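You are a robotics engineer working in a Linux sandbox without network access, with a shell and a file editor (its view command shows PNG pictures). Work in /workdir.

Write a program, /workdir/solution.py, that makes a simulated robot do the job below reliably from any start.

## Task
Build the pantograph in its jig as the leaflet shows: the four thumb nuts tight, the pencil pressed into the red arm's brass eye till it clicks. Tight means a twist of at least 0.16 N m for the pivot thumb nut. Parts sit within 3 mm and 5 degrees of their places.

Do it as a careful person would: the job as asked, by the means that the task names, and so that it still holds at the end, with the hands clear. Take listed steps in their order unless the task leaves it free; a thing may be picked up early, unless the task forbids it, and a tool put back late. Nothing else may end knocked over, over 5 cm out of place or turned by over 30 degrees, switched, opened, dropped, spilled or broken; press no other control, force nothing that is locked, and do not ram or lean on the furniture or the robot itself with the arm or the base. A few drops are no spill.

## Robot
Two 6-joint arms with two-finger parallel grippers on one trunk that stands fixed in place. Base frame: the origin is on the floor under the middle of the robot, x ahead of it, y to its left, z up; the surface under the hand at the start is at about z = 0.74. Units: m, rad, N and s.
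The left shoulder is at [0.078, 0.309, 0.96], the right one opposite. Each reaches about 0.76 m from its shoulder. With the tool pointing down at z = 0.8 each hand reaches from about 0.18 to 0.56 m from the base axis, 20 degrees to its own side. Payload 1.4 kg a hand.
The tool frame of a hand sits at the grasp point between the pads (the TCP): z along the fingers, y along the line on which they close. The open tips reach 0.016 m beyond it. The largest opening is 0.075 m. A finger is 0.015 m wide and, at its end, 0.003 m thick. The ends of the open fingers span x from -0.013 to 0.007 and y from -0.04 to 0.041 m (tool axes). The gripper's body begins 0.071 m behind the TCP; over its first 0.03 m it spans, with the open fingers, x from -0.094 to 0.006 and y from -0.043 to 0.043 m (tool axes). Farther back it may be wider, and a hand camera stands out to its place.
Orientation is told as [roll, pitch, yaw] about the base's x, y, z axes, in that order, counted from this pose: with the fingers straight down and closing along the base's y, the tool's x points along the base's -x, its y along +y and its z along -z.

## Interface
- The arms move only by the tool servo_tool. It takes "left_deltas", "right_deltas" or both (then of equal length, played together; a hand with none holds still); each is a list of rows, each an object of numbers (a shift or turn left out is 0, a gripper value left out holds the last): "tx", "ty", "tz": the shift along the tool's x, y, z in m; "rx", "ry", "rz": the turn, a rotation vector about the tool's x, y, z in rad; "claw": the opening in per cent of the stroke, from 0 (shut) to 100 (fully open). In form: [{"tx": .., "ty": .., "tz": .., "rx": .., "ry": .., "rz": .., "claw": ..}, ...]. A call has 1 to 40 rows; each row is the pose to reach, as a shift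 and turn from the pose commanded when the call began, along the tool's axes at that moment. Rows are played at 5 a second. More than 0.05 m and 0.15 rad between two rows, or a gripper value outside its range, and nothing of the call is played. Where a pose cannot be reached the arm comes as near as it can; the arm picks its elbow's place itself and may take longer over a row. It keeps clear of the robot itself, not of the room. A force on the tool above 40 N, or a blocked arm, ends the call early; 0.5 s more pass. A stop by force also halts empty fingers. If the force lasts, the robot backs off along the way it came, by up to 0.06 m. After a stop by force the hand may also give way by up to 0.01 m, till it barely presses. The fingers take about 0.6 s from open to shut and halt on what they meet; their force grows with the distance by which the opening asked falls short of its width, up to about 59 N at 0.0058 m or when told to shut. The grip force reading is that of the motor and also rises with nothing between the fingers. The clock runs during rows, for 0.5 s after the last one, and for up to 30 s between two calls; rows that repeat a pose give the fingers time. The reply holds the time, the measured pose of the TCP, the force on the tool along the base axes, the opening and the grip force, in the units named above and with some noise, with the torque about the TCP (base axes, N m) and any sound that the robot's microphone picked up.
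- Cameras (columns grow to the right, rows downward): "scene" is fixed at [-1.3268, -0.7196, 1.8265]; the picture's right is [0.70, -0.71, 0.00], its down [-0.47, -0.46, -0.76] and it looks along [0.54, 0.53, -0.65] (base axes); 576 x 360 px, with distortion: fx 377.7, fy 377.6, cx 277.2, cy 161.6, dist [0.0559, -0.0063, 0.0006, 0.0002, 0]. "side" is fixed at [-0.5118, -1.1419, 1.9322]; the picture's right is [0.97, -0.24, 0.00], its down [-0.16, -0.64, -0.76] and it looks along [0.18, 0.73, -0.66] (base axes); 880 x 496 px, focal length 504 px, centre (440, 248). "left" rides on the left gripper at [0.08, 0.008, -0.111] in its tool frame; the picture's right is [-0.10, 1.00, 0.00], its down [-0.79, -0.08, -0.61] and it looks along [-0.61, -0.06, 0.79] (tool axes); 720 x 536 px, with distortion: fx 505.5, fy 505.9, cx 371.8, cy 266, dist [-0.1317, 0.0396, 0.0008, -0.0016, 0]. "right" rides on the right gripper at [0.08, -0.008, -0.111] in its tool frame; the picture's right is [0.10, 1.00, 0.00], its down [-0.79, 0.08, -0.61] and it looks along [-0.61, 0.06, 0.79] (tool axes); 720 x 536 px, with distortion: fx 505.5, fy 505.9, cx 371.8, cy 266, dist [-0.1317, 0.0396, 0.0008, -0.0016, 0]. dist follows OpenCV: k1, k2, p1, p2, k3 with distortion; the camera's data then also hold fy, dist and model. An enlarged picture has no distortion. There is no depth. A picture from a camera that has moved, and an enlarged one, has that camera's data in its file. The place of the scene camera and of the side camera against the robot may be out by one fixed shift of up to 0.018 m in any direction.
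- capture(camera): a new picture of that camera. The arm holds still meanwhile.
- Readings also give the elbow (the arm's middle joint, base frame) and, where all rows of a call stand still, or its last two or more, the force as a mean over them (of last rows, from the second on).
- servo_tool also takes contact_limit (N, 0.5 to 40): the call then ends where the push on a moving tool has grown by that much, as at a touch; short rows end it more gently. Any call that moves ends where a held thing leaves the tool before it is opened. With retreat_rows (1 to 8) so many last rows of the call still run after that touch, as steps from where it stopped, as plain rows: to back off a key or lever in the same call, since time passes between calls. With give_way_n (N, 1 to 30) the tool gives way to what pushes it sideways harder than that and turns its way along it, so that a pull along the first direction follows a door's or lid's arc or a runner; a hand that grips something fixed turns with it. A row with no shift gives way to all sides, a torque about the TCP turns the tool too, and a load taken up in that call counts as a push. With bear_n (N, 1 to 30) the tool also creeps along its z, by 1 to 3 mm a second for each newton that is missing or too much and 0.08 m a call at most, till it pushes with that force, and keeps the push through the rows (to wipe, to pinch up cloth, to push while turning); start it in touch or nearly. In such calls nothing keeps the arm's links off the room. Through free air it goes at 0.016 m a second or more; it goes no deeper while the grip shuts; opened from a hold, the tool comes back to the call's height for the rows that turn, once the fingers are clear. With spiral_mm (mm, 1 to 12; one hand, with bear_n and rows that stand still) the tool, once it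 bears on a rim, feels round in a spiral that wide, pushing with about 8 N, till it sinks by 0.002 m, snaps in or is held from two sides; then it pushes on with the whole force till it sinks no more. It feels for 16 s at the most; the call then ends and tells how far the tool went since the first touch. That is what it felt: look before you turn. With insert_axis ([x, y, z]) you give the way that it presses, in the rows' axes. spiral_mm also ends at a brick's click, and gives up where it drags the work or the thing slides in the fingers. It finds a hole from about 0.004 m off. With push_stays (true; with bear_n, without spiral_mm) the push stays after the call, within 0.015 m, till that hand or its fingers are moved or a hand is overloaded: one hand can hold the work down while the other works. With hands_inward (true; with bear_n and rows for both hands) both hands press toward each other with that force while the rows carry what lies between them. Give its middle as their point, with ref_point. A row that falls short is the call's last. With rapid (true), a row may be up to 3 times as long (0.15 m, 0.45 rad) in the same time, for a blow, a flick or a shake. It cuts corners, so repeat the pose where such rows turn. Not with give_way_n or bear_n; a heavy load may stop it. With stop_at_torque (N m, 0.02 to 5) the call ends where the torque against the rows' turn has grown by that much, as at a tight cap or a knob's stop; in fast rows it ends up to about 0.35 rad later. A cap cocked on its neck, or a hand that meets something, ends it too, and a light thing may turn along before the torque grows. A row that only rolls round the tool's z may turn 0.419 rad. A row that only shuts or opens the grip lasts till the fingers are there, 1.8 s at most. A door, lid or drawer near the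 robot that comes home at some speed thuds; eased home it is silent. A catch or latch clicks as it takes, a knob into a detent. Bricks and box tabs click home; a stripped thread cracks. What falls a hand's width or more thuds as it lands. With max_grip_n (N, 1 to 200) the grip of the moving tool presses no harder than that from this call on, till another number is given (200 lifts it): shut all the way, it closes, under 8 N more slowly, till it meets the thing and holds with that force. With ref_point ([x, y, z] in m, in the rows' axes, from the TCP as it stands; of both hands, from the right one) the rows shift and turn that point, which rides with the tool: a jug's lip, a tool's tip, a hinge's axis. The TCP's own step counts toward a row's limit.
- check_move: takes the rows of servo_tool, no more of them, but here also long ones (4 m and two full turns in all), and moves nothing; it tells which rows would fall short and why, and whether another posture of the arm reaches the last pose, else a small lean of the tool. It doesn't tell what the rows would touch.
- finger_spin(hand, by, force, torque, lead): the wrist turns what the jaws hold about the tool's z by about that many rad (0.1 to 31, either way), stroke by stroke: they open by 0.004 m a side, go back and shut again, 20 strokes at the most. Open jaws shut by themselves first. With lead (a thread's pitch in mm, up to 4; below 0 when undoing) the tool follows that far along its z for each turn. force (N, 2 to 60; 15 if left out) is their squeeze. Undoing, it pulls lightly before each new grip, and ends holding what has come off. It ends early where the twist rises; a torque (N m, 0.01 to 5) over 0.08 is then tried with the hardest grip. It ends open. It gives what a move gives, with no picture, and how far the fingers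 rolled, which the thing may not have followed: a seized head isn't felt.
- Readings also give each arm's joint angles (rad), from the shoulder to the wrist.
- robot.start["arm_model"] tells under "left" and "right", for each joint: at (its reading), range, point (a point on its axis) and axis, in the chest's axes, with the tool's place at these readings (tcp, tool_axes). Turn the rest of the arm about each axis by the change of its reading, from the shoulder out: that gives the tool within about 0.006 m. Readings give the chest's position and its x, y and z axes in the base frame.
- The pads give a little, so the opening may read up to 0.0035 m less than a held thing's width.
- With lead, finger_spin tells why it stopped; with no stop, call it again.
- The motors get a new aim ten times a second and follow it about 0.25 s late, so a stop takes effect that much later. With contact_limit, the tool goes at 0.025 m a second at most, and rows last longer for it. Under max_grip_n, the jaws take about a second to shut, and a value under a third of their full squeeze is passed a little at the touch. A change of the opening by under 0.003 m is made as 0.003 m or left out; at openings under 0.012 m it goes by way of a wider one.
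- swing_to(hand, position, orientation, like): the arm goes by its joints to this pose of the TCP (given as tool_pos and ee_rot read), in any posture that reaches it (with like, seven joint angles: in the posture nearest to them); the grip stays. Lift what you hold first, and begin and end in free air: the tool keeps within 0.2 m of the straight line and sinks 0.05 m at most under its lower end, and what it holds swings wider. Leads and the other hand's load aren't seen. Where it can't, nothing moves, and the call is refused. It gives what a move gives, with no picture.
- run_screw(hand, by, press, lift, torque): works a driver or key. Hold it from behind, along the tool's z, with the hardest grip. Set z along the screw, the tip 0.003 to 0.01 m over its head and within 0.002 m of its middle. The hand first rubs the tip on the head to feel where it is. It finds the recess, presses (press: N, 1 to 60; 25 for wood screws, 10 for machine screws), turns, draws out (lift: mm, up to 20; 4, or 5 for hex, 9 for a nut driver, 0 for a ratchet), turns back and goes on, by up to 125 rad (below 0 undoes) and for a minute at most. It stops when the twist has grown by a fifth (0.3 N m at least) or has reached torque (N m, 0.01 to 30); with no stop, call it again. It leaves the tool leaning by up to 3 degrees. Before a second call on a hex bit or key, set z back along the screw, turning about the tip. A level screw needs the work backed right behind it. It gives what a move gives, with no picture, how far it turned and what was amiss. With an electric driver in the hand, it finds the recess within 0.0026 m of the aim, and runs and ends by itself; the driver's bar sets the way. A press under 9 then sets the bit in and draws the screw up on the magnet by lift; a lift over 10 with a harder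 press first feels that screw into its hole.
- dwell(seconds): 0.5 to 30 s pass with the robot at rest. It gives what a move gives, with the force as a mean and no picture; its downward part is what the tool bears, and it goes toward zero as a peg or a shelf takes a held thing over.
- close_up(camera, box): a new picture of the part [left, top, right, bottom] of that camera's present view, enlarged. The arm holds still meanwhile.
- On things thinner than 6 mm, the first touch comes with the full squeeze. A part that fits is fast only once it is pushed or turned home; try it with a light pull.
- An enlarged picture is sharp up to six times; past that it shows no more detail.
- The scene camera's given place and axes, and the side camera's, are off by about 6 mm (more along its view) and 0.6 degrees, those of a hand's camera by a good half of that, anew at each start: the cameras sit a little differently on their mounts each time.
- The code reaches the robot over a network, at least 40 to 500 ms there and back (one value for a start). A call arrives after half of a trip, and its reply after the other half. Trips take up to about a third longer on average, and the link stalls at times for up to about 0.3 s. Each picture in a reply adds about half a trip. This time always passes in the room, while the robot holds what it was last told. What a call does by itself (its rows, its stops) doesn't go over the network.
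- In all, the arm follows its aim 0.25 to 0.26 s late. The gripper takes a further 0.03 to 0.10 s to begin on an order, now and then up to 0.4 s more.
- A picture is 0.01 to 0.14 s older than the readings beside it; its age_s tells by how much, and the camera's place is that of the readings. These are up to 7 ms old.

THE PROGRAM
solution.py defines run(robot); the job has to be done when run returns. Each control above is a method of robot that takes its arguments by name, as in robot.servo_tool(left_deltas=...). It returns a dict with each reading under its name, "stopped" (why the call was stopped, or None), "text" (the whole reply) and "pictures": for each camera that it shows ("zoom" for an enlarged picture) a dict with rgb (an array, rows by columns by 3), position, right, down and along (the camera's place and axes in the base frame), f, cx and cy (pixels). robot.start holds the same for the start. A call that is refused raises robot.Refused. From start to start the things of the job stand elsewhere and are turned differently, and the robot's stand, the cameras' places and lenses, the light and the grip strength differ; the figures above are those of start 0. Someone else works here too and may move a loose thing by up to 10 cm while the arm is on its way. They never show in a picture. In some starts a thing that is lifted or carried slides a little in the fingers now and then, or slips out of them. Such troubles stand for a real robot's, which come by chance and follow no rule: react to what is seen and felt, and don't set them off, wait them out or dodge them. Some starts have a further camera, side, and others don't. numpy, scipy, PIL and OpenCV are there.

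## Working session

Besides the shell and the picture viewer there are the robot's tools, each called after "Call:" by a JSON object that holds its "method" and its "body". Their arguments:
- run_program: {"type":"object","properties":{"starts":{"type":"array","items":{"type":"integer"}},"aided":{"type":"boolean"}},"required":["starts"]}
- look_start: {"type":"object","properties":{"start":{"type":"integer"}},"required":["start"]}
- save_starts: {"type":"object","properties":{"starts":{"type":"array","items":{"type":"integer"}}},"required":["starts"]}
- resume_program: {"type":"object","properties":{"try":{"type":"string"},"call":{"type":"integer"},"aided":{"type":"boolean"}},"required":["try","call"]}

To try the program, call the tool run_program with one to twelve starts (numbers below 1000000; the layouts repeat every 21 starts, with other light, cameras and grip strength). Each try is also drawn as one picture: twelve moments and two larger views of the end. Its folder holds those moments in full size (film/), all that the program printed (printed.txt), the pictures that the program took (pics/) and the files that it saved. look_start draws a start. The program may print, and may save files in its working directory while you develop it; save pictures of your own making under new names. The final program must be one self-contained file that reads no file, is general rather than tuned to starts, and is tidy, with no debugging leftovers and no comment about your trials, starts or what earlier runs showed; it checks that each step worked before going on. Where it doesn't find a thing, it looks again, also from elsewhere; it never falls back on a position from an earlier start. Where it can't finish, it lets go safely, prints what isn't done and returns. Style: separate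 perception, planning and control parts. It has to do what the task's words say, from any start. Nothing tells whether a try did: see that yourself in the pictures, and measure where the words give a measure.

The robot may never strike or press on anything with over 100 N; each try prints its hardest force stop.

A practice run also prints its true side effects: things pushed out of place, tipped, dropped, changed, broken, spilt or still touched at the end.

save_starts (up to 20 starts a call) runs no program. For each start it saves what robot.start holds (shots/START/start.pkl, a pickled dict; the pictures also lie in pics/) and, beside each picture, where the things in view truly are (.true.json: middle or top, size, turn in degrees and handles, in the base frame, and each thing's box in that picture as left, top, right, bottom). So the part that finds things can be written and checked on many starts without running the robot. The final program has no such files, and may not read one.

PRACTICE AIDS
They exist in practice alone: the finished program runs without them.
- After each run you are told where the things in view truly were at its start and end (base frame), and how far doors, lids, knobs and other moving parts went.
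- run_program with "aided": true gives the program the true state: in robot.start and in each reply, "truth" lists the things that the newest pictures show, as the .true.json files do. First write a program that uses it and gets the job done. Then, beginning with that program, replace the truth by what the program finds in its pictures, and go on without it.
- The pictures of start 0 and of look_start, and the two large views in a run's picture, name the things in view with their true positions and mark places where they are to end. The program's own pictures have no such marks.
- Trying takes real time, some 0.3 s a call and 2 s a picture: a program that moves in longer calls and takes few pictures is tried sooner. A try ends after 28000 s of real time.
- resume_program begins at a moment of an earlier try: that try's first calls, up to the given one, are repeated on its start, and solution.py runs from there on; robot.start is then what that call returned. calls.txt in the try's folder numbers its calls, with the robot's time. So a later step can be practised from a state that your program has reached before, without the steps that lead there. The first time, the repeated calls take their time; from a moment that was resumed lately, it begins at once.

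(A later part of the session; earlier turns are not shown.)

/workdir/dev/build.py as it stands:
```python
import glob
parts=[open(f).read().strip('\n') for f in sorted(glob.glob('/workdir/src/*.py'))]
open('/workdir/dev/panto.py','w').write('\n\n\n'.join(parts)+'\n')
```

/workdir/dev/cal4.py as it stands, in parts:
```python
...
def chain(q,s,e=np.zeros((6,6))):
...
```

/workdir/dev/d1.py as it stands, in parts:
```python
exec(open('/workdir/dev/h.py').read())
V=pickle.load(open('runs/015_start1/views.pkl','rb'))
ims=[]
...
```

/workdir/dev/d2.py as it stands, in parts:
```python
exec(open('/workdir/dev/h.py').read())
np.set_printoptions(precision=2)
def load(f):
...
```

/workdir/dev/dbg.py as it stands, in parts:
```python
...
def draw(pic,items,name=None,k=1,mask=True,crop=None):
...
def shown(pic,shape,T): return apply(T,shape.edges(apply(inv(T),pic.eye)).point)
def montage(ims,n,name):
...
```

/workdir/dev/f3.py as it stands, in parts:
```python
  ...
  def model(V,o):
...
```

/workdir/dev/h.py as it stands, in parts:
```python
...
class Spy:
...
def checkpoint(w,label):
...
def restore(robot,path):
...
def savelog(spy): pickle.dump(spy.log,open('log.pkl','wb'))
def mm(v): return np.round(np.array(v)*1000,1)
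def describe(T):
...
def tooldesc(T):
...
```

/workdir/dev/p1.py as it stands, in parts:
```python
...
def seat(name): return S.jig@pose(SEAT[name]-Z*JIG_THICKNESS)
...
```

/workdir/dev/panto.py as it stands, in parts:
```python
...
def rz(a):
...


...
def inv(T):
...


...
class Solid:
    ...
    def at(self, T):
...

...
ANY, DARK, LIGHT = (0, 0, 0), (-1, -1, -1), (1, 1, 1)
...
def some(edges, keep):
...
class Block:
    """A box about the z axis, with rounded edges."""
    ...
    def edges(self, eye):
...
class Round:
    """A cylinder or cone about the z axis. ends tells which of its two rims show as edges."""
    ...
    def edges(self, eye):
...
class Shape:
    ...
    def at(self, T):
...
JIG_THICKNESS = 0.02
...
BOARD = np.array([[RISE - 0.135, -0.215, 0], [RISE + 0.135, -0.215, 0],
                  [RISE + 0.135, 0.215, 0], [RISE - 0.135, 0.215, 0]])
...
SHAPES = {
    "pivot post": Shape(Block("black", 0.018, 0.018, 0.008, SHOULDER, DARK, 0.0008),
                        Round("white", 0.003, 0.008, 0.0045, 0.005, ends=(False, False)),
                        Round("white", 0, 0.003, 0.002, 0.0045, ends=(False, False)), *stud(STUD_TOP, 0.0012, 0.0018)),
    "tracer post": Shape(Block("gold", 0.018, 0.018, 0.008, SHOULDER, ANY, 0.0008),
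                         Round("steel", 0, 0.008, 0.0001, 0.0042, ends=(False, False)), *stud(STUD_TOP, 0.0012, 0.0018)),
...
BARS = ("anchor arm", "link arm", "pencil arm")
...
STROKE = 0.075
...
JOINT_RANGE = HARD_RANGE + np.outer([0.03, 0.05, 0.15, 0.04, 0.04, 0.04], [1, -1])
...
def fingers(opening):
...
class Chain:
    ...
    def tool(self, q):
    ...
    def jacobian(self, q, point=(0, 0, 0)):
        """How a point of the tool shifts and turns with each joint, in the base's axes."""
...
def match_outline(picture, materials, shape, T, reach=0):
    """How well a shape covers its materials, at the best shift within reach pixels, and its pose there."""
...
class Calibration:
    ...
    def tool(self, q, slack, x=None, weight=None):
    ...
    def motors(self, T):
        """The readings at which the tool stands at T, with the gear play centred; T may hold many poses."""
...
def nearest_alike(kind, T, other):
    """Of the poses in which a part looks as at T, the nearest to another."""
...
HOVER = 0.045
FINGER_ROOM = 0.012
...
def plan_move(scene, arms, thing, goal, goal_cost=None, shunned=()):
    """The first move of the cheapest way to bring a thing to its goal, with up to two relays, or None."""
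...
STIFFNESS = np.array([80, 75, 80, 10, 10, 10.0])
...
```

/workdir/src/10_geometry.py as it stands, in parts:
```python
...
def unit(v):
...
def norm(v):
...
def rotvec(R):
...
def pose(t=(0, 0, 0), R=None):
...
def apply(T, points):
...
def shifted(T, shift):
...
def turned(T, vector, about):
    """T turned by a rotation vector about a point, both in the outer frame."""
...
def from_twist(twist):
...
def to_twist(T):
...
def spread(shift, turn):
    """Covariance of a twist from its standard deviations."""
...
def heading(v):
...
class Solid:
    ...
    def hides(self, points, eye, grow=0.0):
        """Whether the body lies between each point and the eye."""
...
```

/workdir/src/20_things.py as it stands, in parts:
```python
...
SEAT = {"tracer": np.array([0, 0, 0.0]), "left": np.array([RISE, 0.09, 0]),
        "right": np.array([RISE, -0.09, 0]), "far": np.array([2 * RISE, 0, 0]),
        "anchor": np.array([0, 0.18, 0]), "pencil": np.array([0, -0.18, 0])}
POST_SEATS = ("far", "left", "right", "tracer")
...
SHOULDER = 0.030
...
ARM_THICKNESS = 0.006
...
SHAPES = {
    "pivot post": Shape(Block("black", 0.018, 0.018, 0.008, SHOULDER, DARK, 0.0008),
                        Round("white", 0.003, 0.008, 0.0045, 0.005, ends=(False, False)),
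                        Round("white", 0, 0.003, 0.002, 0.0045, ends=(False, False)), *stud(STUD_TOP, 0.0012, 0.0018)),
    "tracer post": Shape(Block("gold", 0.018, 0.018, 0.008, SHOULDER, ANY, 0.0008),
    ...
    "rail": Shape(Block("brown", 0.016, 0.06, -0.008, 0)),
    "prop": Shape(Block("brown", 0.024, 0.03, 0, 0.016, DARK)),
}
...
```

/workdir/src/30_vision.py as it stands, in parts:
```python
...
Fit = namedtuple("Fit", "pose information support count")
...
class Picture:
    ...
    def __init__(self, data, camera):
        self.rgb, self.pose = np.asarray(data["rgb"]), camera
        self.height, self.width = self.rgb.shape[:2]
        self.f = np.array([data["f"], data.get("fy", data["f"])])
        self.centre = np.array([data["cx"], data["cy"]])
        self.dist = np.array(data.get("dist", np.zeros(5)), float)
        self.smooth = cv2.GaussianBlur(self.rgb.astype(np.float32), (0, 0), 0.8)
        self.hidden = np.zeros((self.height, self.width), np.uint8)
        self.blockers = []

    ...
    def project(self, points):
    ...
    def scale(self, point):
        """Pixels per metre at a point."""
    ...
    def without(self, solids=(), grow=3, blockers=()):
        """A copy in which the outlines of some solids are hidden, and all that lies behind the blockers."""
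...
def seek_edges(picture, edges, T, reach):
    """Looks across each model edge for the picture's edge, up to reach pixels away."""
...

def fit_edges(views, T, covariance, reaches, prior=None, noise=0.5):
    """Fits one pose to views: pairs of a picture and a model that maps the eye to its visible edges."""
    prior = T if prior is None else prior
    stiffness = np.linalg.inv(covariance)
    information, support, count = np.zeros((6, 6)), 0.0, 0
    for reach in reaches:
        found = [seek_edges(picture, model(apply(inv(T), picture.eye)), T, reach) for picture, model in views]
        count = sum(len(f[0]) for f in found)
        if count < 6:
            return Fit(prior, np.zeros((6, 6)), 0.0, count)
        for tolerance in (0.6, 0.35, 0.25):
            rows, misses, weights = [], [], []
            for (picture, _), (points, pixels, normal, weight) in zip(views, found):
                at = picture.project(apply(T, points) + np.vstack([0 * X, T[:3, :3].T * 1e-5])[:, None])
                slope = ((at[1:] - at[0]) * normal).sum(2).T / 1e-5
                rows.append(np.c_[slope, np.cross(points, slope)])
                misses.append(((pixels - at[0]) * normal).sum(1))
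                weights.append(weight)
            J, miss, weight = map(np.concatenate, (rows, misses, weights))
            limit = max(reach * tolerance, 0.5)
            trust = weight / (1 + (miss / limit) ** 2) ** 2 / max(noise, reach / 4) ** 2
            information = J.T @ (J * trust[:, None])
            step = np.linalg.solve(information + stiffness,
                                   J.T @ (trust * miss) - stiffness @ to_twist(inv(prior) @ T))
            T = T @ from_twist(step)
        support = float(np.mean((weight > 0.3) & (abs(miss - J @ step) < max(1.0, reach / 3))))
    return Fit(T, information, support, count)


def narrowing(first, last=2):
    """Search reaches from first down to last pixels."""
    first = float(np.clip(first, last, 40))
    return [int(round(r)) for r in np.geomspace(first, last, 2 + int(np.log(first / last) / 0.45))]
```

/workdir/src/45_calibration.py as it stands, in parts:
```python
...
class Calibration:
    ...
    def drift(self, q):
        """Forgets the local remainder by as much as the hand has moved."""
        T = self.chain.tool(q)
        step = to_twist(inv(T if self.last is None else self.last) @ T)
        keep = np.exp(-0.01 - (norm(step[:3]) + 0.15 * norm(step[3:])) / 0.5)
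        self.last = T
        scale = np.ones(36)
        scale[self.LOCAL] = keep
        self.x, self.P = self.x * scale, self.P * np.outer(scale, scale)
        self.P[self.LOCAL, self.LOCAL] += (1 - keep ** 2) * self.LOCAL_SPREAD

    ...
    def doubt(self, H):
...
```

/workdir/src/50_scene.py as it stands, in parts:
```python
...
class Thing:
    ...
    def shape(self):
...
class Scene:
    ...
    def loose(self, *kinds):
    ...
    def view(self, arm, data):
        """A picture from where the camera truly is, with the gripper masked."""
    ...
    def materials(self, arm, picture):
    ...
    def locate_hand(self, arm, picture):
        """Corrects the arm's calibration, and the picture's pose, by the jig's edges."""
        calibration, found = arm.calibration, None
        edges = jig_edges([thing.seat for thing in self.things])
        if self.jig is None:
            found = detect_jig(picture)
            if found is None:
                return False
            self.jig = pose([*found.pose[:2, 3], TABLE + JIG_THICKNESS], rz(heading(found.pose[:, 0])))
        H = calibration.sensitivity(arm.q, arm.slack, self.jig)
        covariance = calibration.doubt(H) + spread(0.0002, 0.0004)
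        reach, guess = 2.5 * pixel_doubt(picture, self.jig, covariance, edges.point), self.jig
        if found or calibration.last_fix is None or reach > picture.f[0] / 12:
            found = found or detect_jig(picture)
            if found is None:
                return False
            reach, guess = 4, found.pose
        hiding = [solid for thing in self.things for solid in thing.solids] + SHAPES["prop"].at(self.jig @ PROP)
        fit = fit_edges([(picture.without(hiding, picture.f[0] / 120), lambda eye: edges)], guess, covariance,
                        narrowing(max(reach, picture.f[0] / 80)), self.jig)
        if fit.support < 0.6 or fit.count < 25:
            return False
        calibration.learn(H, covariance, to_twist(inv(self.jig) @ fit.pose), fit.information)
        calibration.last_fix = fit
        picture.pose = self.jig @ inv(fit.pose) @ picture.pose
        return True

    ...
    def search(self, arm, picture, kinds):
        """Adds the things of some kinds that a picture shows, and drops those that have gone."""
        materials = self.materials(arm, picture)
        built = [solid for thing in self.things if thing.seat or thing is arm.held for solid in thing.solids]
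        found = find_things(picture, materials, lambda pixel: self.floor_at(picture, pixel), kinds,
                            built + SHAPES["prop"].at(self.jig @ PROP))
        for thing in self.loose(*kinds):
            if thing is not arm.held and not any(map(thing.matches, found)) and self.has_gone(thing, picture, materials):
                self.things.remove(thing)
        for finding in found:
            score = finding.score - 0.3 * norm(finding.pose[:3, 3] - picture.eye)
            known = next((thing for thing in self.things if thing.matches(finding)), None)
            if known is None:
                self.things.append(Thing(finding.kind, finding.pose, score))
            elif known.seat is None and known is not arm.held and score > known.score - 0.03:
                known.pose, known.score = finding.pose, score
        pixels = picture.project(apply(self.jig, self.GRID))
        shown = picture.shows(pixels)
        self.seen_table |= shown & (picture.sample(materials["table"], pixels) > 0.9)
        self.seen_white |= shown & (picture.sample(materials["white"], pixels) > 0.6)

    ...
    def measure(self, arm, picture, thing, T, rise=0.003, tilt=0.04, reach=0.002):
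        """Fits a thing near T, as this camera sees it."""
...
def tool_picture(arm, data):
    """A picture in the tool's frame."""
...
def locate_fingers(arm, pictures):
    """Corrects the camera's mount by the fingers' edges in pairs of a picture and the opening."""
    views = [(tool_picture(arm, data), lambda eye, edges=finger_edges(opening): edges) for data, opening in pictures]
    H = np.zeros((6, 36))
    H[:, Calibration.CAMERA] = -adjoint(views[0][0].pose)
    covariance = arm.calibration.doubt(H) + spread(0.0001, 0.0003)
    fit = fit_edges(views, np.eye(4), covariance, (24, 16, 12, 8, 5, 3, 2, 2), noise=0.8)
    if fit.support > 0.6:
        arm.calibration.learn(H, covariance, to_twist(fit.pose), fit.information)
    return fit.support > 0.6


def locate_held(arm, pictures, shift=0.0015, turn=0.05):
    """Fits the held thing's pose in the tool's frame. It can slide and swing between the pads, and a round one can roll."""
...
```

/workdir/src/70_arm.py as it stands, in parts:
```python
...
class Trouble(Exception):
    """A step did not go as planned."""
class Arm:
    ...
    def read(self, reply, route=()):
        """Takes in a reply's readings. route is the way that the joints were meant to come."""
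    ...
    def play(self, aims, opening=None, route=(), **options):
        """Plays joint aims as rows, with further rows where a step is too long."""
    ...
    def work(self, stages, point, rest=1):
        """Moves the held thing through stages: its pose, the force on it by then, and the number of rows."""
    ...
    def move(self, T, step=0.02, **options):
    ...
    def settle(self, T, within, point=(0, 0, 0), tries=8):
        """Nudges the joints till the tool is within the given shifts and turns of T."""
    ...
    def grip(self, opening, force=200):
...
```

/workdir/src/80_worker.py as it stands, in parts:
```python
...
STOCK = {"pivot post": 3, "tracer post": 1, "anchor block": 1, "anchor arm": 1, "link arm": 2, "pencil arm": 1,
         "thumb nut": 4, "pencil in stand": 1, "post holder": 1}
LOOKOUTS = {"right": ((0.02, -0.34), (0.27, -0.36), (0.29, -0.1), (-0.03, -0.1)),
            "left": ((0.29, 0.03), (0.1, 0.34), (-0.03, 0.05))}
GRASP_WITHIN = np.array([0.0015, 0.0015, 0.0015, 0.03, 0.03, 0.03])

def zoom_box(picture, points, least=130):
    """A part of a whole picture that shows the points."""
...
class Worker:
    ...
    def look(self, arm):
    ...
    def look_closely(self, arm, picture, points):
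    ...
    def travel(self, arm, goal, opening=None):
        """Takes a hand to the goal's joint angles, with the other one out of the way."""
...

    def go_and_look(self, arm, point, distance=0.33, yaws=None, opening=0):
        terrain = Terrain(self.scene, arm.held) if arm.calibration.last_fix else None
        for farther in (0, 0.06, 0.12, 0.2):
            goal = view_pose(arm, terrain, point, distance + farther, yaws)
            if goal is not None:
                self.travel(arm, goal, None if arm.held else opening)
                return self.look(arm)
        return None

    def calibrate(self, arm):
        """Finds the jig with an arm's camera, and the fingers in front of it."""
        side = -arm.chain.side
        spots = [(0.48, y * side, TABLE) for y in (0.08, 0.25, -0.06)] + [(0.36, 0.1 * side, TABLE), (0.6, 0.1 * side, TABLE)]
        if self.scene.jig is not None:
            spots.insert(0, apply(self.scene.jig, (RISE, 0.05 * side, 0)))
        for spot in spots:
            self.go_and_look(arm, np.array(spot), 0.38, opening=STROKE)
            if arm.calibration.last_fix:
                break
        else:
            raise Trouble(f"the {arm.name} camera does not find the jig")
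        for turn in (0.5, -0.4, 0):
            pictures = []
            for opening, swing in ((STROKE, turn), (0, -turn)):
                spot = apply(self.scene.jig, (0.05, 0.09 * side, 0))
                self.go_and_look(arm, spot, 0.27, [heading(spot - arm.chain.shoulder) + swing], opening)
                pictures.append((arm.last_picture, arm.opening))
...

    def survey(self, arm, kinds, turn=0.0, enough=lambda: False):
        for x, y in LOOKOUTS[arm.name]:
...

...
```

```bash
cd /workdir; python - <<'E'
s=open('src/30_vision.py').read()
s=s.replace('self.centre = np.array([data["cx"], data["cy"]])','self.centre = np.array([data["cx"], data["cy"]]) - 0.5')
open('src/30_vision.py','w').write(s)
s=open('src/45_calibration.py').read()
s=s.replace('keep = np.exp(-0.01 - (norm(step[:3]) + 0.15 * norm(step[3:])) / 0.5)','keep = np.exp(-0.03 - (norm(step[:3]) + 0.15 * norm(step[3:])) / 0.4)')
open('src/45_calibration.py','w').write(s)
s=open('src/50_scene.py').read()
s=s.replace('calibration.doubt(H) + spread(0.0002, 0.0004)','calibration.doubt(H) + spread(0.0001, 0.0003)')
open('src/50_scene.py','w').write(s)
E
python dev/build.py
cat > dev/d3.py <<'E'
exec(open('/workdir/dev/h.py').read())
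np.set_printoptions(precision=2)
V=pickle.load(open('runs/015_start1/views.pkl','rb'))
def report(z,sh,T):
    for piece in sh.pieces:
        e=piece.edges(apply(inv(T),z.eye))
        for s in sh.solids:
            if s is not piece.solid: e=some(e,~s.hides(e.point,apply(inv(T),z.eye),-0.0002))
        if not len(e.point): continue
        pts,px,n,wt=seek_edges(z,e,T,8)
        off=((px-z.project(apply(T,pts)))*n).sum(1)/z.scale(T[:3,3])*1000
        key=np.round(np.arctan2(n[:,1],n[:,0])/np.pi*6)
        print('  ',piece.stuff,[(int(k*30),int((key==k).sum()),round(float(np.median(off[key==k])),2)) for k in np.unique(key) if (key==k).sum()>1])
for kind,name,goal,jig,p,z in V:
    z.centre=z.centre-.5;z.smooth=cv2.GaussianBlur(z.rgb.astype(np.float32),(0,0),0.8)
    T=shifted(goal,Z*0.004); sh=SHAPES[kind]
    report(z.without(blockers=SHAPES['board'].at(jig@pose(BOARD.mean(0)))),sh,T); print()
E
python dev/d3.py
```

```text
   black [(-180, 7, -0.32), (-120, 8, -0.42), (-60, 5, 0.12), (0, 7, 0.78)]
   white []
   steel [(-180, 12, -0.54), (0, 12, 0.43)]
   steel [(-120, 2, -0.44), (-60, 2, -0.03)]

   black [(-180, 7, -0.34), (-90, 5, 0.18), (-30, 8, 0.62), (0, 7, 0.68)]
   white []
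   steel [(-180, 12, -0.44), (0, 12, 0.41)]
   steel [(-90, 2, -0.16)]
```

```bash
cd /workdir; python - <<'E'
s=open('src/20_things.py').read()
s=s.replace('0.018, 0.018, 0.008, SHOULDER','0.0177, 0.0177, 0.008, SHOULDER').replace('0.0029','0.00295')
s=s.replace('Block("brown", 0.024, 0.03, 0, 0.016, DARK)','Block("brown", 0.024, 0.03, 0, 0.02, DARK)')
s=s.replace('Round("white", 0.003, 0.008, 0.0045, 0.005, ends=(False, False)),','Round("white", 0.002, 0.008, 0.0042, 0.005, ends=(False, False)),').replace('Round("white", 0, 0.003, 0.002, 0.0045,','Round("white", 0, 0.002, 0.002, 0.0042,')
s+='''

SEATED = -0.016
LOWER, UPPER, TOP = SEATED + SHOULDER + ARM_THICKNESS * np.arange(3)
Step = namedtuple("Step", "name kind place studs")


def bar_step(name, kind, height, *studs, end=None):
    first, last = SEAT[end or studs[0]], SEAT[studs[-1]]
    return Step(name, kind, pose((first + last) / 2 + Z * height, rz(heading(first - last))), studs)


LEAFLET = (
    [Step(seat, "pivot post", pose(SEAT[seat] + Z * SEATED), ()) for seat in ("far", "left", "right")],
    [Step(seat, kind, pose(SEAT[seat] + Z * SEATED), ()) for seat, kind in (("anchor", "anchor block"), ("tracer", "tracer post"))],
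    [bar_step("yellow arm", "anchor arm", LOWER, "anchor", "left", "far"),
     bar_step("lower link", "link arm", LOWER, "tracer", "right")],
    [bar_step("red arm", "pencil arm", UPPER, "right", "far", end="pencil"),
     bar_step("upper link", "link arm", UPPER, "tracer", "left")],
    [Step(seat + " nut", "thumb nut", pose(SEAT[seat] + Z * TOP), (seat,)) for seat in POST_SEATS],
    [Step("pencil", "pencil", pose(SEAT["pencil"] + Z * SEATED), ())])
'''
open('src/20_things.py','w').write(s)
E
python dev/build.py; python - <<'E'
exec(open('/workdir/dev/h.py').read())
for g in LEAFLET:
    for s in g: print(s.name,describe(s.place))
E
ls start0/pics; python - <<'E'
import cv2
i=cv2.imread('/workdir/runs/015_start1/pics/'+sorted(__import__('os').listdir('/workdir/runs/015_start1/pics'))[-1].replace('.json','.png'))
print(i.shape)
E
```

```text
far [214.5   0.  -16. ] yaw 0 tilt 0.0
left [107.2  90.  -16. ] yaw 0 tilt 0.0
right [107.2 -90.  -16. ] yaw 0 tilt 0.0
anchor [  0. 180. -16.] yaw 0 tilt 0.0
tracer [  0.   0. -16.] yaw 0 tilt 0.0
yellow arm [107.2  90.   14. ] yaw 140 tilt 0.0
lower link [ 53.6 -45.   14. ] yaw 140 tilt 0.0
red arm [107.2 -90.   20. ] yaw -140 tilt 0.0
upper link [53.6 45.  20. ] yaw -140 tilt 0.0
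far nut [214.5   0.   26. ] yaw 0 tilt 0.0
left nut [107.2  90.   26. ] yaw 0 tilt 0.0
right nut [107.2 -90.   26. ] yaw 0 tilt 0.0
tracer nut [ 0.  0. 26.] yaw 0 tilt 0.0
pencil [   0. -180.  -16.] yaw 0 tilt 0.0
000_left.json
000_left.png
000_right.json
000_right.png
000_scene.json
000_scene.png
000_side.json
000_side.png
(536, 720, 3)
```

```bash
cd /workdir; python - <<'E'
s=open('src/80_worker.py').read()
a=s.index('    def survey(self')
s=s[:a]+'''    def survey(self, arms, kinds, enough):
        """Looks over the table, from other sides and with the fingers otherwise, till enough is found."""
        for round_, (turn, opening) in enumerate(((0, STROKE), (0.5, 0), (-0.5, STROKE))):
            for arm, (x, y) in ((arm, spot) for arm in arms for spot in LOOKOUTS[arm.name]):
                if round_ and enough():
                    return
                point = apply(self.scene.jig, (x, y, -JIG_THICKNESS))
                yaws = heading(point - arm.chain.shoulder) + turn + np.linspace(-0.3, 0.3, 3)
                picture = self.go_and_look(arm, point, yaws=yaws, opening=opening)
                if picture is not None:
                    self.scene.search(arm, picture, kinds)

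    def prepare(self):
        for arm in self.arms:
            raised = shifted(arm.pose, Z * (1.04 - arm.pose[2, 3]))
            arm.run([np.clip(arm.calibration.motors(raised), *JOINT_RANGE.T), arm.home])
            arm.parked = True
        for arm in self.arms[::-1]:
            self.calibrate(arm)
        self.survey(self.arms, STOCK, lambda: all(len(self.scene.loose(kind)) >= count for kind, count in STOCK.items()))

    def inspect(self, arm, thing, tool=None):
        """Searches a thing's neighbourhood from close by, from the side on which it is to be taken."""
        yaws = None if tool is None else heading(tool[:3, 1]) - np.pi / 2 + np.linspace(-0.3, 0.3, 5)
        distance = 0.3 if thing.kind in BARS else 0.21
        picture = self.go_and_look(arm, thing.middle, distance, yaws) or self.go_and_look(arm, thing.middle, distance)
        if picture is not None:
            self.scene.search(arm, picture, BARS if thing.kind in BARS else SMALL_KINDS)

    def examine(self, arm, thing):
        """Measures a loose thing between the open fingers."""
        picture = self.look(arm)
        if thing.kind in BARS:
            fit = self.scene.measure(arm, picture, thing, thing.pose, 0.002, 0.01, 0.005)
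        else:
            reach = int(0.006 * picture.scale(thing.middle))
            match = match_outline(picture, self.scene.materials(arm, picture), thing.shape, thing.pose, reach)
            close = self.look_closely(arm, picture, apply(match.pose, thing.shape.corners))
            fit = self.scene.measure(arm, close, thing, match.pose, 0.002, 0.04)
        self.last_fit = fit
        if fit.support < 0.5:
            raise Trouble(f"the {thing.kind} is not where it was")
        thing.pose = fit.pose

    def pick(self, thing, move):
        arm, grasp = move.arm, move.grasp
        opening, pad = grasp.width + FINGER_ROOM, apply(inv(grasp.tool), grasp.point)
        self.travel(arm, arm.calibration.motors(shifted(thing.pose @ grasp.tool, Z * HOVER)), opening)
        arm.move(shifted(thing.pose @ grasp.tool, Z * 0.022), 0.012)
        self.examine(arm, thing)
        target = thing.pose @ grasp.tool
        arm.settle(shifted(target, Z * 0.02), GRASP_WITHIN * (1.5, 1.5, 4, 1.5, 1.5, 1.5), pad)
        arm.move(target, 0.006)
        arm.settle(target, GRASP_WITHIN, pad)
        hold = inv(arm.pose) @ thing.pose
        arm.grip(0)
        if abs(arm.opening + 0.001 - grasp.width) > 0.003:
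            raise Trouble(f"the fingers closed to {arm.opening:.4f} m on the {thing.kind}")
        slip = to_twist(pose(-pad) @ hold @ grasp.tool @ pose(pad)) * (1, 0, 1, 0, 1, 0)
        arm.held, arm.grasp, arm.hold = thing, grasp, pose(pad) @ from_twist(slip) @ pose(-pad) @ inv(grasp.tool)
        arm.move(shifted(target, Z * HOVER), 0.012)

    def check_hold(self, arm):
        """Measures the hand against the jig, and the held thing against the hand."""
        picture = self.look(arm)
        data = arm.last_picture
        if arm.held.kind not in BARS:
            data = arm.picture(zoom_box(picture, apply(arm.held.pose, arm.held.shape.corners)))
        fit = self.last_fit = locate_held(arm, [data])
        if fit.support > 0.5:
            arm.hold = fit.pose
        return fit
'''
s=s.replace('yaws=None, opening=0):','yaws=None, opening=STROKE):').replace('0.38, opening=STROKE)','0.38)')
s=s.replace('GRASP_WITHIN =','SMALL_KINDS = tuple(kind for kind in STOCK if kind not in BARS)\nGRASP_WITHIN =')
open('src/80_worker.py','w').write(s)
s=open('src/50_scene.py').read()
s=s.replace('''        for finding in found:
            score = finding.score - 0.3 * norm(finding.pose[:3, 3] - picture.eye)
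''','''        for finding in found:
            distance = norm(finding.pose[:3, 3] - picture.eye)
            score = finding.score - 0.3 * distance
            if distance > 0.5:
                continue
''')
open('src/50_scene.py','w').write(s)
E
cat > src/85_skills.py <<'E'
class Fitter(Worker):
    def carry(self, arm, goal, height):
        self.travel(arm, arm.calibration.motors(shifted(goal, Z * height) @ inv(arm.hold)))
        return self.check_hold(arm)

    def let_go(self, arm):
        thing, arm.held = arm.held, None
        thing.pose = arm.pose @ arm.hold
        arm.grip(arm.grasp.width + FINGER_ROOM)
        arm.move(shifted(arm.pose, Z * HOVER), 0.012)

    def lay_down(self, arm, goal):
        arm.work([(shifted(goal, Z * 0.008), 0 * Z, 4), (shifted(goal, -Z * 0.002), 0 * Z, 4)], arm.held.shape.middle)

    def plug(self, arm, seat, signs):
        """Dips one corner of a square peg into its socket, pushes it into the socket's corner, and rights it."""
        block = arm.held.shape.pieces[0]
        low = block.centre + block.half * (*signs, -1)
        toward = unit(seat[:3, :3] @ (*signs, 0))
        depth = self.scene.jig[2, 3] - apply(seat, low)[2]
        tilted = turned(seat, np.cross(Z, toward) * 0.12, apply(seat, low))
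        over = shifted(tilted, Z * depth - toward * 0.0035)
        arm.move(shifted(over, Z * 0.016) @ inv(arm.hold))
        dipped = shifted(over, -Z * 0.007)
        arm.work([(shifted(over, Z * 0.004), 0 * Z, 3), (dipped, 0 * Z, 4), (dipped, -Z * 2, 2), (dipped, toward * 4 - Z * 3, 4),
                  (shifted(seat, Z * 0.002), toward * 2 - Z * 3, 7), (seat, -Z * 5, 3)], low)
        return (arm.pose @ arm.hold)[2, 3] - seat[2, 3]
E
python dev/build.py
cat >> dev/h.py <<'E'
def choose(w,kind,goal):
    ms=[(plan_move(w.scene,w.arms,t,goal),t) for t in w.scene.loose(kind)]
    ms=[x for x in ms if x[0]]
    return min(ms,key=lambda x:x[0].cost)
def say(step,t,m):
    print(step.name,m.arm.name,'final' if m.final else 'RELAY',round(m.cost,1),m.grasp.width,tooldesc(t.pose@m.grasp.tool),'->',tooldesc(m.goal@m.grasp.tool))
def heldpic(arm):
    tp=tool_picture(arm,arm.last_picture); return draw(tp,[(shown(tp,arm.held.shape,arm.hold),(0,0,255))])
def seenpic(w,arm,t):
    p=w.scene.view(arm,arm.last_picture); return draw(p,[(shown(p,t.shape,t.pose),(0,0,255))])
def small(ims,n,name,k=0.5): montage([cv2.resize(i,None,fx=k,fy=k,interpolation=cv2.INTER_AREA) for i in ims],n,name)
def get(w,step,ims):
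    goal=w.scene.jig@step.place
    while True:
        m,t=choose(w,step.kind,goal); w.inspect(m.arm,t,t.pose@m.grasp.tool)
        m,t=choose(w,step.kind,goal); say(step,t,m); arm=m.arm
        ex=w.examine
        def spyex(arm,t):
            try: ex(arm,t)
            finally: ims.append(seenpic(w,arm,t)); print(' seen',round(w.last_fit.support,2),describe(t.pose))
        w.examine=spyex
        try: w.pick(t,m)
        finally: del w.examine
        fit=w.carry(arm,m.goal,0.04); ims.append(heldpic(arm))
        print(' held',arm.opening,round(fit.support,2),fit.count,mm(to_twist(arm.hold@m.grasp.tool)))
        if m.final: return m,t
        w.lay_down(arm,m.goal); w.let_go(arm)
E
cat > solution.py <<'E'
exec(open('/workdir/dev/h.py').read())
def run(robot):
    spy=Spy(robot); w=Fitter(spy); S=w.scene; ims=[]
    try:
        w.prepare(); checkpoint(w,'prep')
        print({k:[float(round(t.score,2)) for t in w.scene.loose(k)] for k in STOCK})
        for step in LEAFLET[0]+LEAFLET[1]:
            m,t=get(w,step,ims); arm=m.arm
            hs=[]
            for k,signs in enumerate(((1,1),(-1,1),(1,-1),(-1,-1))):
                if k: arm.move(shifted(arm.pose,Z*0.02),0.006)
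                hs.append(w.plug(arm,m.goal,signs))
            print(' plug',mm(hs),mm(to_twist(inv(m.goal)@arm.pose@arm.hold)))
            w.let_go(arm); t.seat=step.name; t.pose=m.goal
            checkpoint(w,step.name)
    except Exception:
        traceback.print_exc(file=sys.stdout)
    small(ims,4,'dbg.png')
    savelog(spy)
E
```

```text
(no output)
```

Call:
{"method": "run_program", "body": {"starts": [1]}}

```text
start 1: the program ran to its end; ended at 419 s after 218 calls; force stops 0; side effects: none; picture: runs/016_start1/film.png
truly, at the start (base frame, m): pivot post middle [0.662, -0.073, 0.767], turned -110.0 degrees; tracer post middle [0.331, -0.348, 0.749], turned 130.0 degrees; pivot post middle [0.404, -0.282, 0.767], turned -15.0 degrees; pivot post middle [0.644, -0.43, 0.767], turned -164.0 degrees; anchor block middle [0.619, -0.208, 0.763], turned -94.0 degrees; anchor arm middle [0.414, 0.329, 0.759], turned 166.0 degrees; link arm middle [0.424, 0.368, 0.759], turned 166.0 degrees; pencil arm middle [0.433, 0.407, 0.759], turned 166.0 degrees; link arm middle [0.442, 0.446, 0.759], turned 166.0 degrees; pivot thumb nut middle [0.371, -0.326, 0.747], turned 71.0 degrees; pivot thumb nut middle [0.301, -0.415, 0.747], turned -74.0 degrees; pivot thumb nut middle [0.51, -0.214, 0.747], turned 128.0 degrees; pivot thumb nut middle [0.734, -0.313, 0.747], turned -58.0 degrees; pantograph pencil middle [0.457, -0.427, 0.783], turned -82.0 degrees; arm rest middle [0.428, 0.388, 0.748], turned -104.0 degrees; post holder middle [0.515, -0.305, 0.749], turned -90.0 degrees
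truly, at the end (base frame, m): pivot post middle [0.447, -0.067, 0.776], turned -88.0 degrees; tracer post middle [0.34, 0.033, 0.777], turned 24.0 degrees; pivot post middle [0.45, 0.12, 0.771], turned -90.0 degrees; anchor block middle [0.343, 0.21, 0.767], turned 0.0 degrees; anchor arm middle [0.414, 0.329, 0.759], turned 166.0 degrees; link arm middle [0.424, 0.368, 0.759], turned 166.0 degrees; pencil arm middle [0.433, 0.407, 0.759], turned 166.0 degrees; link arm middle [0.442, 0.446, 0.759], turned 166.0 degrees; pivot thumb nut middle [0.371, -0.326, 0.747], turned 71.0 degrees; pivot thumb nut middle [0.301, -0.415, 0.747], turned -74.0 degrees; pivot thumb nut middle [0.51, -0.214, 0.747], turned 128.0 degrees; pivot thumb nut middle [0.734, -0.313, 0.747], turned -58.0 degrees; pantograph pencil middle [0.457, -0.427, 0.783], turned -82.0 degrees; pencil stand middle [0.457, -0.427, 0.762], turned -82.0 degrees; arm rest middle [0.428, 0.388, 0.748], turned -104.0 degrees; post holder middle [0.515, -0.305, 0.749], turned -90.0 degrees
[ck prep call 44 t=96]
{'pivot post': [0.76, 0.74, 0.66], 'tracer post': [0.7], 'anchor block': [0.81], 'anchor arm': [0.65], 'link arm': [0.87, 0.73], 'pencil arm': [0.66], 'thumb nut': [0.81, 0.75, 0.73, 0.65], 'pencil in stand': [0.73], 'post holder': [0.85]}
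far right final 3.3 0.006 [ 401.2 -274.   790.6] lean 35 yaw 14 -> [554.3  37.6 794.7] lean 35 yaw 30
 seen 0.79 [ 406.9 -271.   738.4] yaw 73 tilt 0.1
 held 0.0042 0.81 62 [-0.7  0.3  1.1 -3.6 17.  -6.6]
 plug [ 5.5  6.  -2.2 -1.7] [-0.1  1.8 -1.7  4.8 -2.1 -0.6]
[ck far call 73 t=155]
left right final 3.4 0.006 [ 641.5 -415.9  789.8] lean 41 yaw -29 -> [447.8 126.6 794.4] lean 41 yaw 45
 seen 0.73 [ 644.1 -421.1  738.3] yaw 16 tilt 0.4
 held 0.0042 0.8 61 [-2.3  0.2 -0.5 -1.7 12.5  2.6]
 plug [ 4.3  4.8 -3.2 -3.1] [ 0.2  2.4 -3.1  5.4  0.6  3.5]
[ck left call 102 t=212]
right right final 3.9 0.006 [657.6 -63.8 790. ] lean 46 yaw 23 -> [447.3 -53.5 794.1] lean 46 yaw 45
 seen 0.9 [662.6 -61.3 737.3] yaw 70 tilt 1.1
 held 0.0042 0.81 62 [  0.1   0.4   0.1  -3.4 -11.7  -5.3]
 plug [ 5.6  6.  -2.4  5. ] [  1.9  -1.3   5.   -7.9 -14.9  -0.1]
[ck right call 133 t=267]
anchor right final 3.0 0.032 [ 615.3 -197.5  774.9] lean 36 yaw -4 -> [344.3 215.7 779.7] lean 35 yaw 90
 seen 0.89 [ 620.6 -199.4  738.4] yaw -4 tilt 1.1
 held 0.0315 0.76 119 [-2.8  0.3  0.9  1.5 -5.   3.9]
 plug [-2.9 11.7 12.7 -2.2] [-0.6  2.8 -2.2  9.9  0.2  4.8]
[ck anchor call 161 t=322]
tracer right RELAY 7.5 0.018 [ 321.4 -337.7  758.4] lean 3 yaw -5 -> [363.8 -43.1 778.8] lean 0 yaw 60
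 seen 0.78 [ 307.6 -336.3  745.9] yaw -32 tilt 88.6
 held 0.0175 0.78 78 [ 1.2  0.4 -0.7 -0.2  3.   4.2]
tracer left final 4.5 0.006 [381.2 -15.6 780.7] lean 31 yaw 60 -> [333.4  40.4 788.3] lean 58 yaw -0
 seen 0.69 [360.3 -54.7 764.5] yaw -21 tilt 89.8
 held 0.0046 0.73 90 [ -0.6  -0.1   4.5 -22.  104.8 -22.5]
 plug [-0.4  2.3  5.1 14.5] [   6.2   -8.6   14.5 -112.9 -119.4    3.2]
[ck tracer call 218 t=419]
```

View /workdir/runs/016_start1/dbg.png

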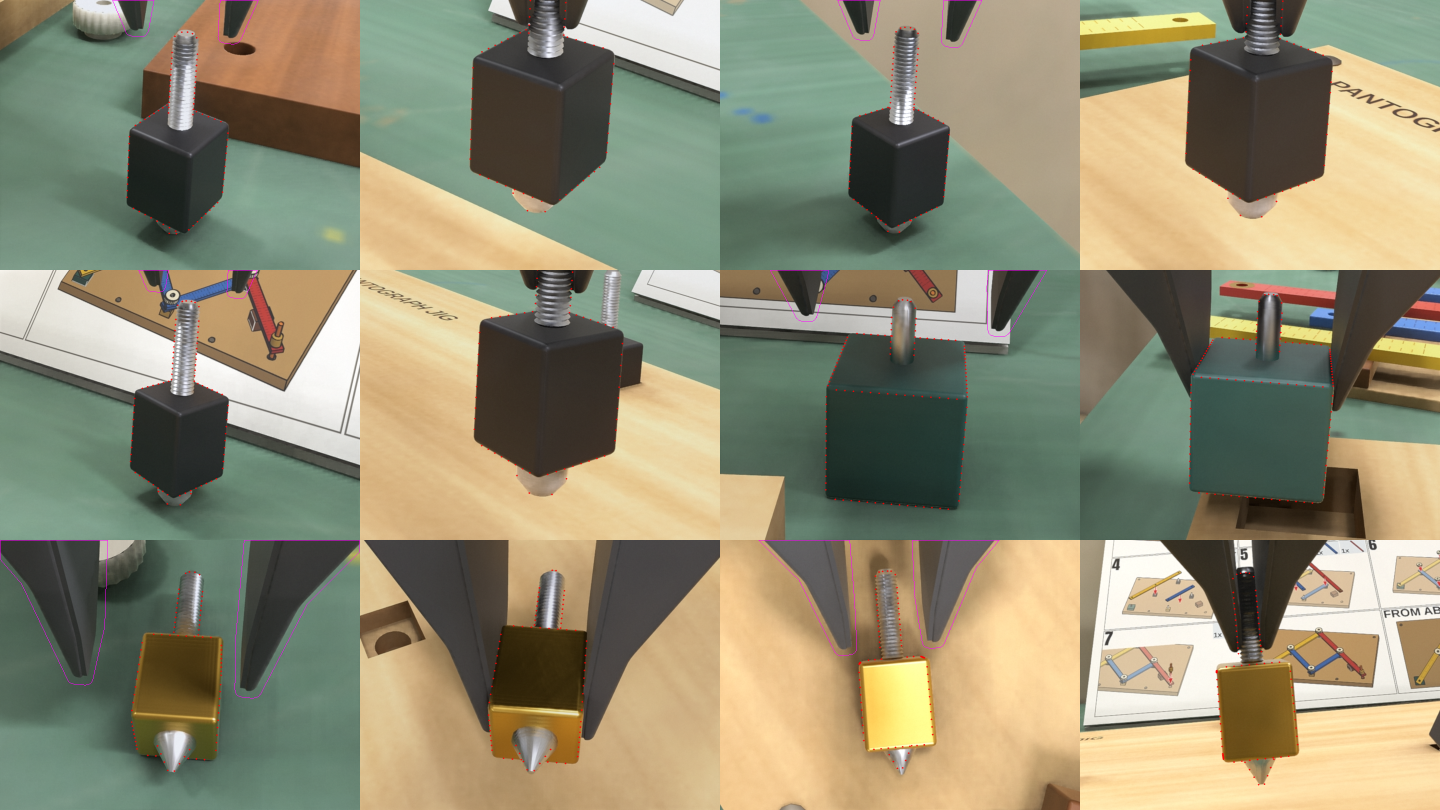

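```bash
cd /workdir; python - <<'E'
s=open('src/30_vision.py').read()
a=s.index('def fit_edges'); b=s.index('def narrowing')
s=s[:a]+'''def fit_edges(views, T, covariance, reaches, prior=None, noise=0.5, swell=0.0001):
    """Fits one pose to views: pairs of a picture and a model that maps the eye to its visible edges.

    All edges may seem to lie too far in or out together, by about swell.
    """
    prior = T if prior is None else prior
    stiffness = np.linalg.inv(covariance)
    information, support, count = np.zeros((6, 6)), 0.0, 0
    for reach in reaches:
        found = [seek_edges(picture, model(apply(inv(T), picture.eye)), T, reach) for picture, model in views]
        count = sum(len(f[0]) for f in found)
        if count < 6:
            return Fit(prior, np.zeros((6, 6)), 0.0, count)
        for tolerance in (0.6, 0.35, 0.25):
            rows, misses, weights, swellings = [], [], [], []
            for (picture, _), (points, pixels, normal, weight) in zip(views, found):
                at = picture.project(apply(T, points) + np.vstack([0 * X, T[:3, :3].T * 1e-5])[:, None])
                slope = ((at[1:] - at[0]) * normal).sum(2).T / 1e-5
                rows.append(np.c_[slope, np.cross(points, slope)])
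                misses.append(((pixels - at[0]) * normal).sum(1))
                weights.append(weight)
                swellings.append(np.linalg.norm(slope, axis=1) * swell)
            J, miss, weight, swelling = map(np.concatenate, (rows, misses, weights, swellings))
            limit = max(reach * tolerance, 0.5)
            trust = weight / (1 + (miss / limit) ** 2) ** 2 / max(noise, reach / 4) ** 2
            shared = trust * swelling
            weighted = J.T * trust - np.outer(J.T @ shared, shared) / (1 + shared @ swelling)
            information = weighted @ J
            step = np.linalg.solve(information + stiffness, weighted @ miss - stiffness @ to_twist(inv(prior) @ T))
            T = T @ from_twist(step)
        support = float(np.mean((weight > 0.3) & (abs(miss - J @ step) < max(1.0, reach / 3))))
    return Fit(T, information, support, count)


'''+s[b:]
open('src/30_vision.py','w').write(s)
E
python dev/build.py
cat > solution.py <<'E'
exec(open('/workdir/dev/h.py').read())
def plug(w,arm,seat,signs,v):
    block = arm.held.shape.pieces[0]
    low = block.centre + block.half * (*signs, -1)
    a,b=seat[:3,0]*signs[0],seat[:3,1]*signs[1]
    toward=unit(a+b)
    depth = w.scene.jig[2, 3] - apply(seat, low)[2]
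    tilt=0.17 if v==4 else 0.12
    tilted = turned(seat, np.cross(Z, toward) * tilt, apply(seat, low))
    over = shifted(tilted, Z * depth - toward * (0.0015 if v==5 else 0.0035))
    arm.move(shifted(over, Z * 0.016) @ inv(arm.hold))
    dipped = shifted(over, -Z * 0.006)
    st=[(shifted(over, Z * 0.004), 0 * Z, 3), (dipped, 0 * Z, 4), (dipped, -Z * 2, 2)]
    if v==0: st+=[(dipped, toward * 4 - Z * 3, 4)]
    else:
        f=6 if v==2 else 3 if v==5 else 4
        for F in (f*a-2*Z,f*b+a-2*Z,f*a+b-1*Z,f*b+a-1*Z): st+=[(dipped,F,2),(dipped,F,1)]
        st+=[(dipped,toward*3-3*Z,2)]
    st+=[(shifted(seat, Z * 0.002), toward * 2 - Z * 3, 7)]
    if v==3:
        for k in (1,-1): st+=[(turned(seat,Z*0.05*k,seat[:3,3]),toward*2-Z*4,3)]
    st+=[(seat, -Z * 5, 3)]
    arm.work(st, low)
    return (arm.pose @ arm.hold)[2, 3] - seat[2, 3]
def run(robot):
    spy,w=restore(robot,'/workdir/runs/016_start1/ck_left.pkl'); S=w.scene; ims=[]
    try:
        m,t=get(w,LEAFLET[0][2],ims); arm=m.arm; checkpoint(w,'held')
        for v in range(6):
            hs=[]
            for rep in range(2):
              for k,signs in enumerate(((1,1),(-1,1),(1,-1),(-1,-1))):
                hs.append(plug(w,arm,m.goal,signs,v))
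                arm.move(shifted(arm.pose,Z*0.022),0.006)
              w.check_hold(arm)
            print(v,mm(hs),mm(to_twist(arm.hold@m.grasp.tool)))
    except Exception:
        traceback.print_exc(file=sys.stdout)
    savelog(spy)
E
```

```text
(no output)
```

Call:
{"method": "resume_program", "body": {"try": "runs/016_start1", "call": 102}}

```text
start 1: the program ran to its end; ended at 727 s after 182 calls; force stops 0; side effects: pg post0 is still touched; picture: runs/017_start1/film.png
truly, at the start (base frame, m): pivot post middle [0.662, -0.073, 0.767], turned -110.0 degrees; tracer post middle [0.331, -0.348, 0.749], turned 130.0 degrees; pivot post middle [0.404, -0.282, 0.767], turned -15.0 degrees; pivot post middle [0.644, -0.43, 0.767], turned -164.0 degrees; anchor block middle [0.619, -0.208, 0.763], turned -94.0 degrees; anchor arm middle [0.414, 0.329, 0.759], turned 166.0 degrees; link arm middle [0.424, 0.368, 0.759], turned 166.0 degrees; pencil arm middle [0.433, 0.407, 0.759], turned 166.0 degrees; link arm middle [0.442, 0.446, 0.759], turned 166.0 degrees; pivot thumb nut middle [0.371, -0.326, 0.747], turned 71.0 degrees; pivot thumb nut middle [0.301, -0.415, 0.747], turned -74.0 degrees; pivot thumb nut middle [0.51, -0.214, 0.747], turned 128.0 degrees; pivot thumb nut middle [0.734, -0.313, 0.747], turned -58.0 degrees; pantograph pencil middle [0.457, -0.427, 0.783], turned -82.0 degrees; arm rest middle [0.428, 0.388, 0.748], turned -104.0 degrees; post holder middle [0.515, -0.305, 0.749], turned -90.0 degrees
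truly, at the end (base frame, m): pivot post middle [0.45, -0.06, 0.793], turned -90.0 degrees; tracer post middle [0.331, -0.348, 0.749], turned 130.0 degrees; pivot post middle [0.557, 0.03, 0.771], turned 1.0 degrees; pivot post middle [0.45, 0.12, 0.771], turned -90.0 degrees; anchor block middle [0.619, -0.208, 0.763], turned -94.0 degrees; anchor arm middle [0.414, 0.329, 0.759], turned 166.0 degrees; link arm middle [0.424, 0.368, 0.759], turned 166.0 degrees; pencil arm middle [0.433, 0.407, 0.759], turned 166.0 degrees; link arm middle [0.442, 0.446, 0.759], turned 166.0 degrees; pivot thumb nut middle [0.371, -0.326, 0.747], turned 71.0 degrees; pivot thumb nut middle [0.301, -0.415, 0.747], turned -74.0 degrees; pivot thumb nut middle [0.51, -0.214, 0.747], turned 128.0 degrees; pivot thumb nut middle [0.734, -0.313, 0.747], turned -58.0 degrees; pantograph pencil middle [0.457, -0.427, 0.783], turned -82.0 degrees; post holder middle [0.515, -0.305, 0.749], turned -90.0 degrees; side upright middle [0.46, 0.635, 0.845], turned -90.0 degrees
right right final 3.9 0.006 [657.6 -63.8 790. ] lean 46 yaw 23 -> [447.3 -53.5 794.1] lean 46 yaw 45
 seen 0.73 [661.9 -61.9 737.9] yaw 70 tilt 1.1
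 held 0.0042 0.8 61 [ -1.9   0.3   1.9  -5.  -18.6  -3.5]
[ck held call 116 t=229]
0 [ 5.5  6.1 -1.2  5.  -2.3  5.5 -2.9 -2. ] [-2.1  0.2  1.9 -5.5 -7.3 -4. ]
1 [-1.7  5.8 -2.5 -1.6  5.5  5.6 -2.6  4.8] [ -2.1   0.3   2.1  -5.1 -11.4  -2.4]
2 [ 5.5  5.7 -2.3  4.6  5.8  5.6 -2.1  4.5] [-2.2  0.3  2.3 -1.3 -8.2  1.2]
3 [ 5.   5.1 -1.8 -1.7  5.5  5.3  5.3 -1.2] [-2.1  0.2  2.1 -5.5 -7.9 -1.2]
4 [ 5.7  5.8  5.3 -2.3  5.5  5.6 -2.6  4.7] [-2.3  0.3  2.3 -4.9 -3.7 -2.5]
5 [ 5.4 -2.1 -2.3 -2.  -2.   5.5 -2.8 -1.9] [-2.2  0.2  2.3 -6.9 -3.8 -2.6]
```

```bash
cd /workdir; cat > solution.py <<'E'
exec(open('/workdir/dev/h.py').read())
def run(robot):
    spy,w=restore(robot,'/workdir/runs/017_start1/ck_held.pkl'); S=w.scene; ims=[]
    try:
        arm=w.arms[0]; seat=nearest_alike('pivot post',S.jig@LEAFLET[0][2].place,arm.pose@arm.hold)
        print('seat x',seat[:3,0].round(1),'y',seat[:3,1].round(1))
        for signs in ((1,1),(-1,1),(1,-1),(-1,-1)):
            block = arm.held.shape.pieces[0]
            low = block.centre + block.half * (*signs, -1)
            a,b=seat[:3,0]*signs[0],seat[:3,1]*signs[1]; toward=unit(a+b)
            depth = S.jig[2, 3] - apply(seat, low)[2]
            tilted = turned(seat, np.cross(Z, toward) * 0.12, apply(seat, low))
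            over = shifted(tilted, Z * depth - toward * 0.003)
            arm.move(shifted(over, Z * 0.016) @ inv(arm.hold))
            dipped = shifted(over, -Z * 0.006)
            point=apply(arm.hold,low)
            start=arm.pose@arm.hold; route=[]; 
            def q(T): return arm.calibration.motors(T@inv(arm.hold))
            def rep(tag):
                cal=copy.deepcopy(arm.calibration); w.look(arm)
                T=arm.pose@arm.hold; d=apply(T,low)-apply(seat,low)-Z*depth
                arm.calibration=cal; d2=apply(arm.pose@arm.hold,low)-apply(seat,low)-Z*depth
                print(signs,tag,mm([d@a,d@b,d[2]]),'read',mm([d2@a,d2@b,d2[2]]),'rot',mm(rotvec(T[:3,:3]@seat[:3,:3].T)).round(),'F',np.round([-arm.force@a,-arm.force@b,arm.force[2]],1))
            arm.work([(shifted(over, Z * 0.004), 0 * Z, 3)],low); rep('over')
            arm.work([(dipped, 0 * Z, 4)],low); rep('dip ')
            base=arm.aim.copy(); J=arm.chain.jacobian(arm.q,point)[:3].T
            for F in (-3*Z,toward*2-3*Z,toward*4-3*Z):
                arm.play([base+J@F/STIFFNESS]*3); rep('push')
            arm.work([(arm.pose@arm.hold,toward*2-Z*3,1),(shifted(seat, Z * 0.002), toward * 2 - Z * 3, 7),(seat,-Z*5,3)],low); rep('end ')
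            arm.move(shifted(arm.pose,Z*0.022),0.006); w.look(arm)
    except Exception:
        traceback.print_exc(file=sys.stdout)
    savelog(spy)
E
```

```text
(no output)
```

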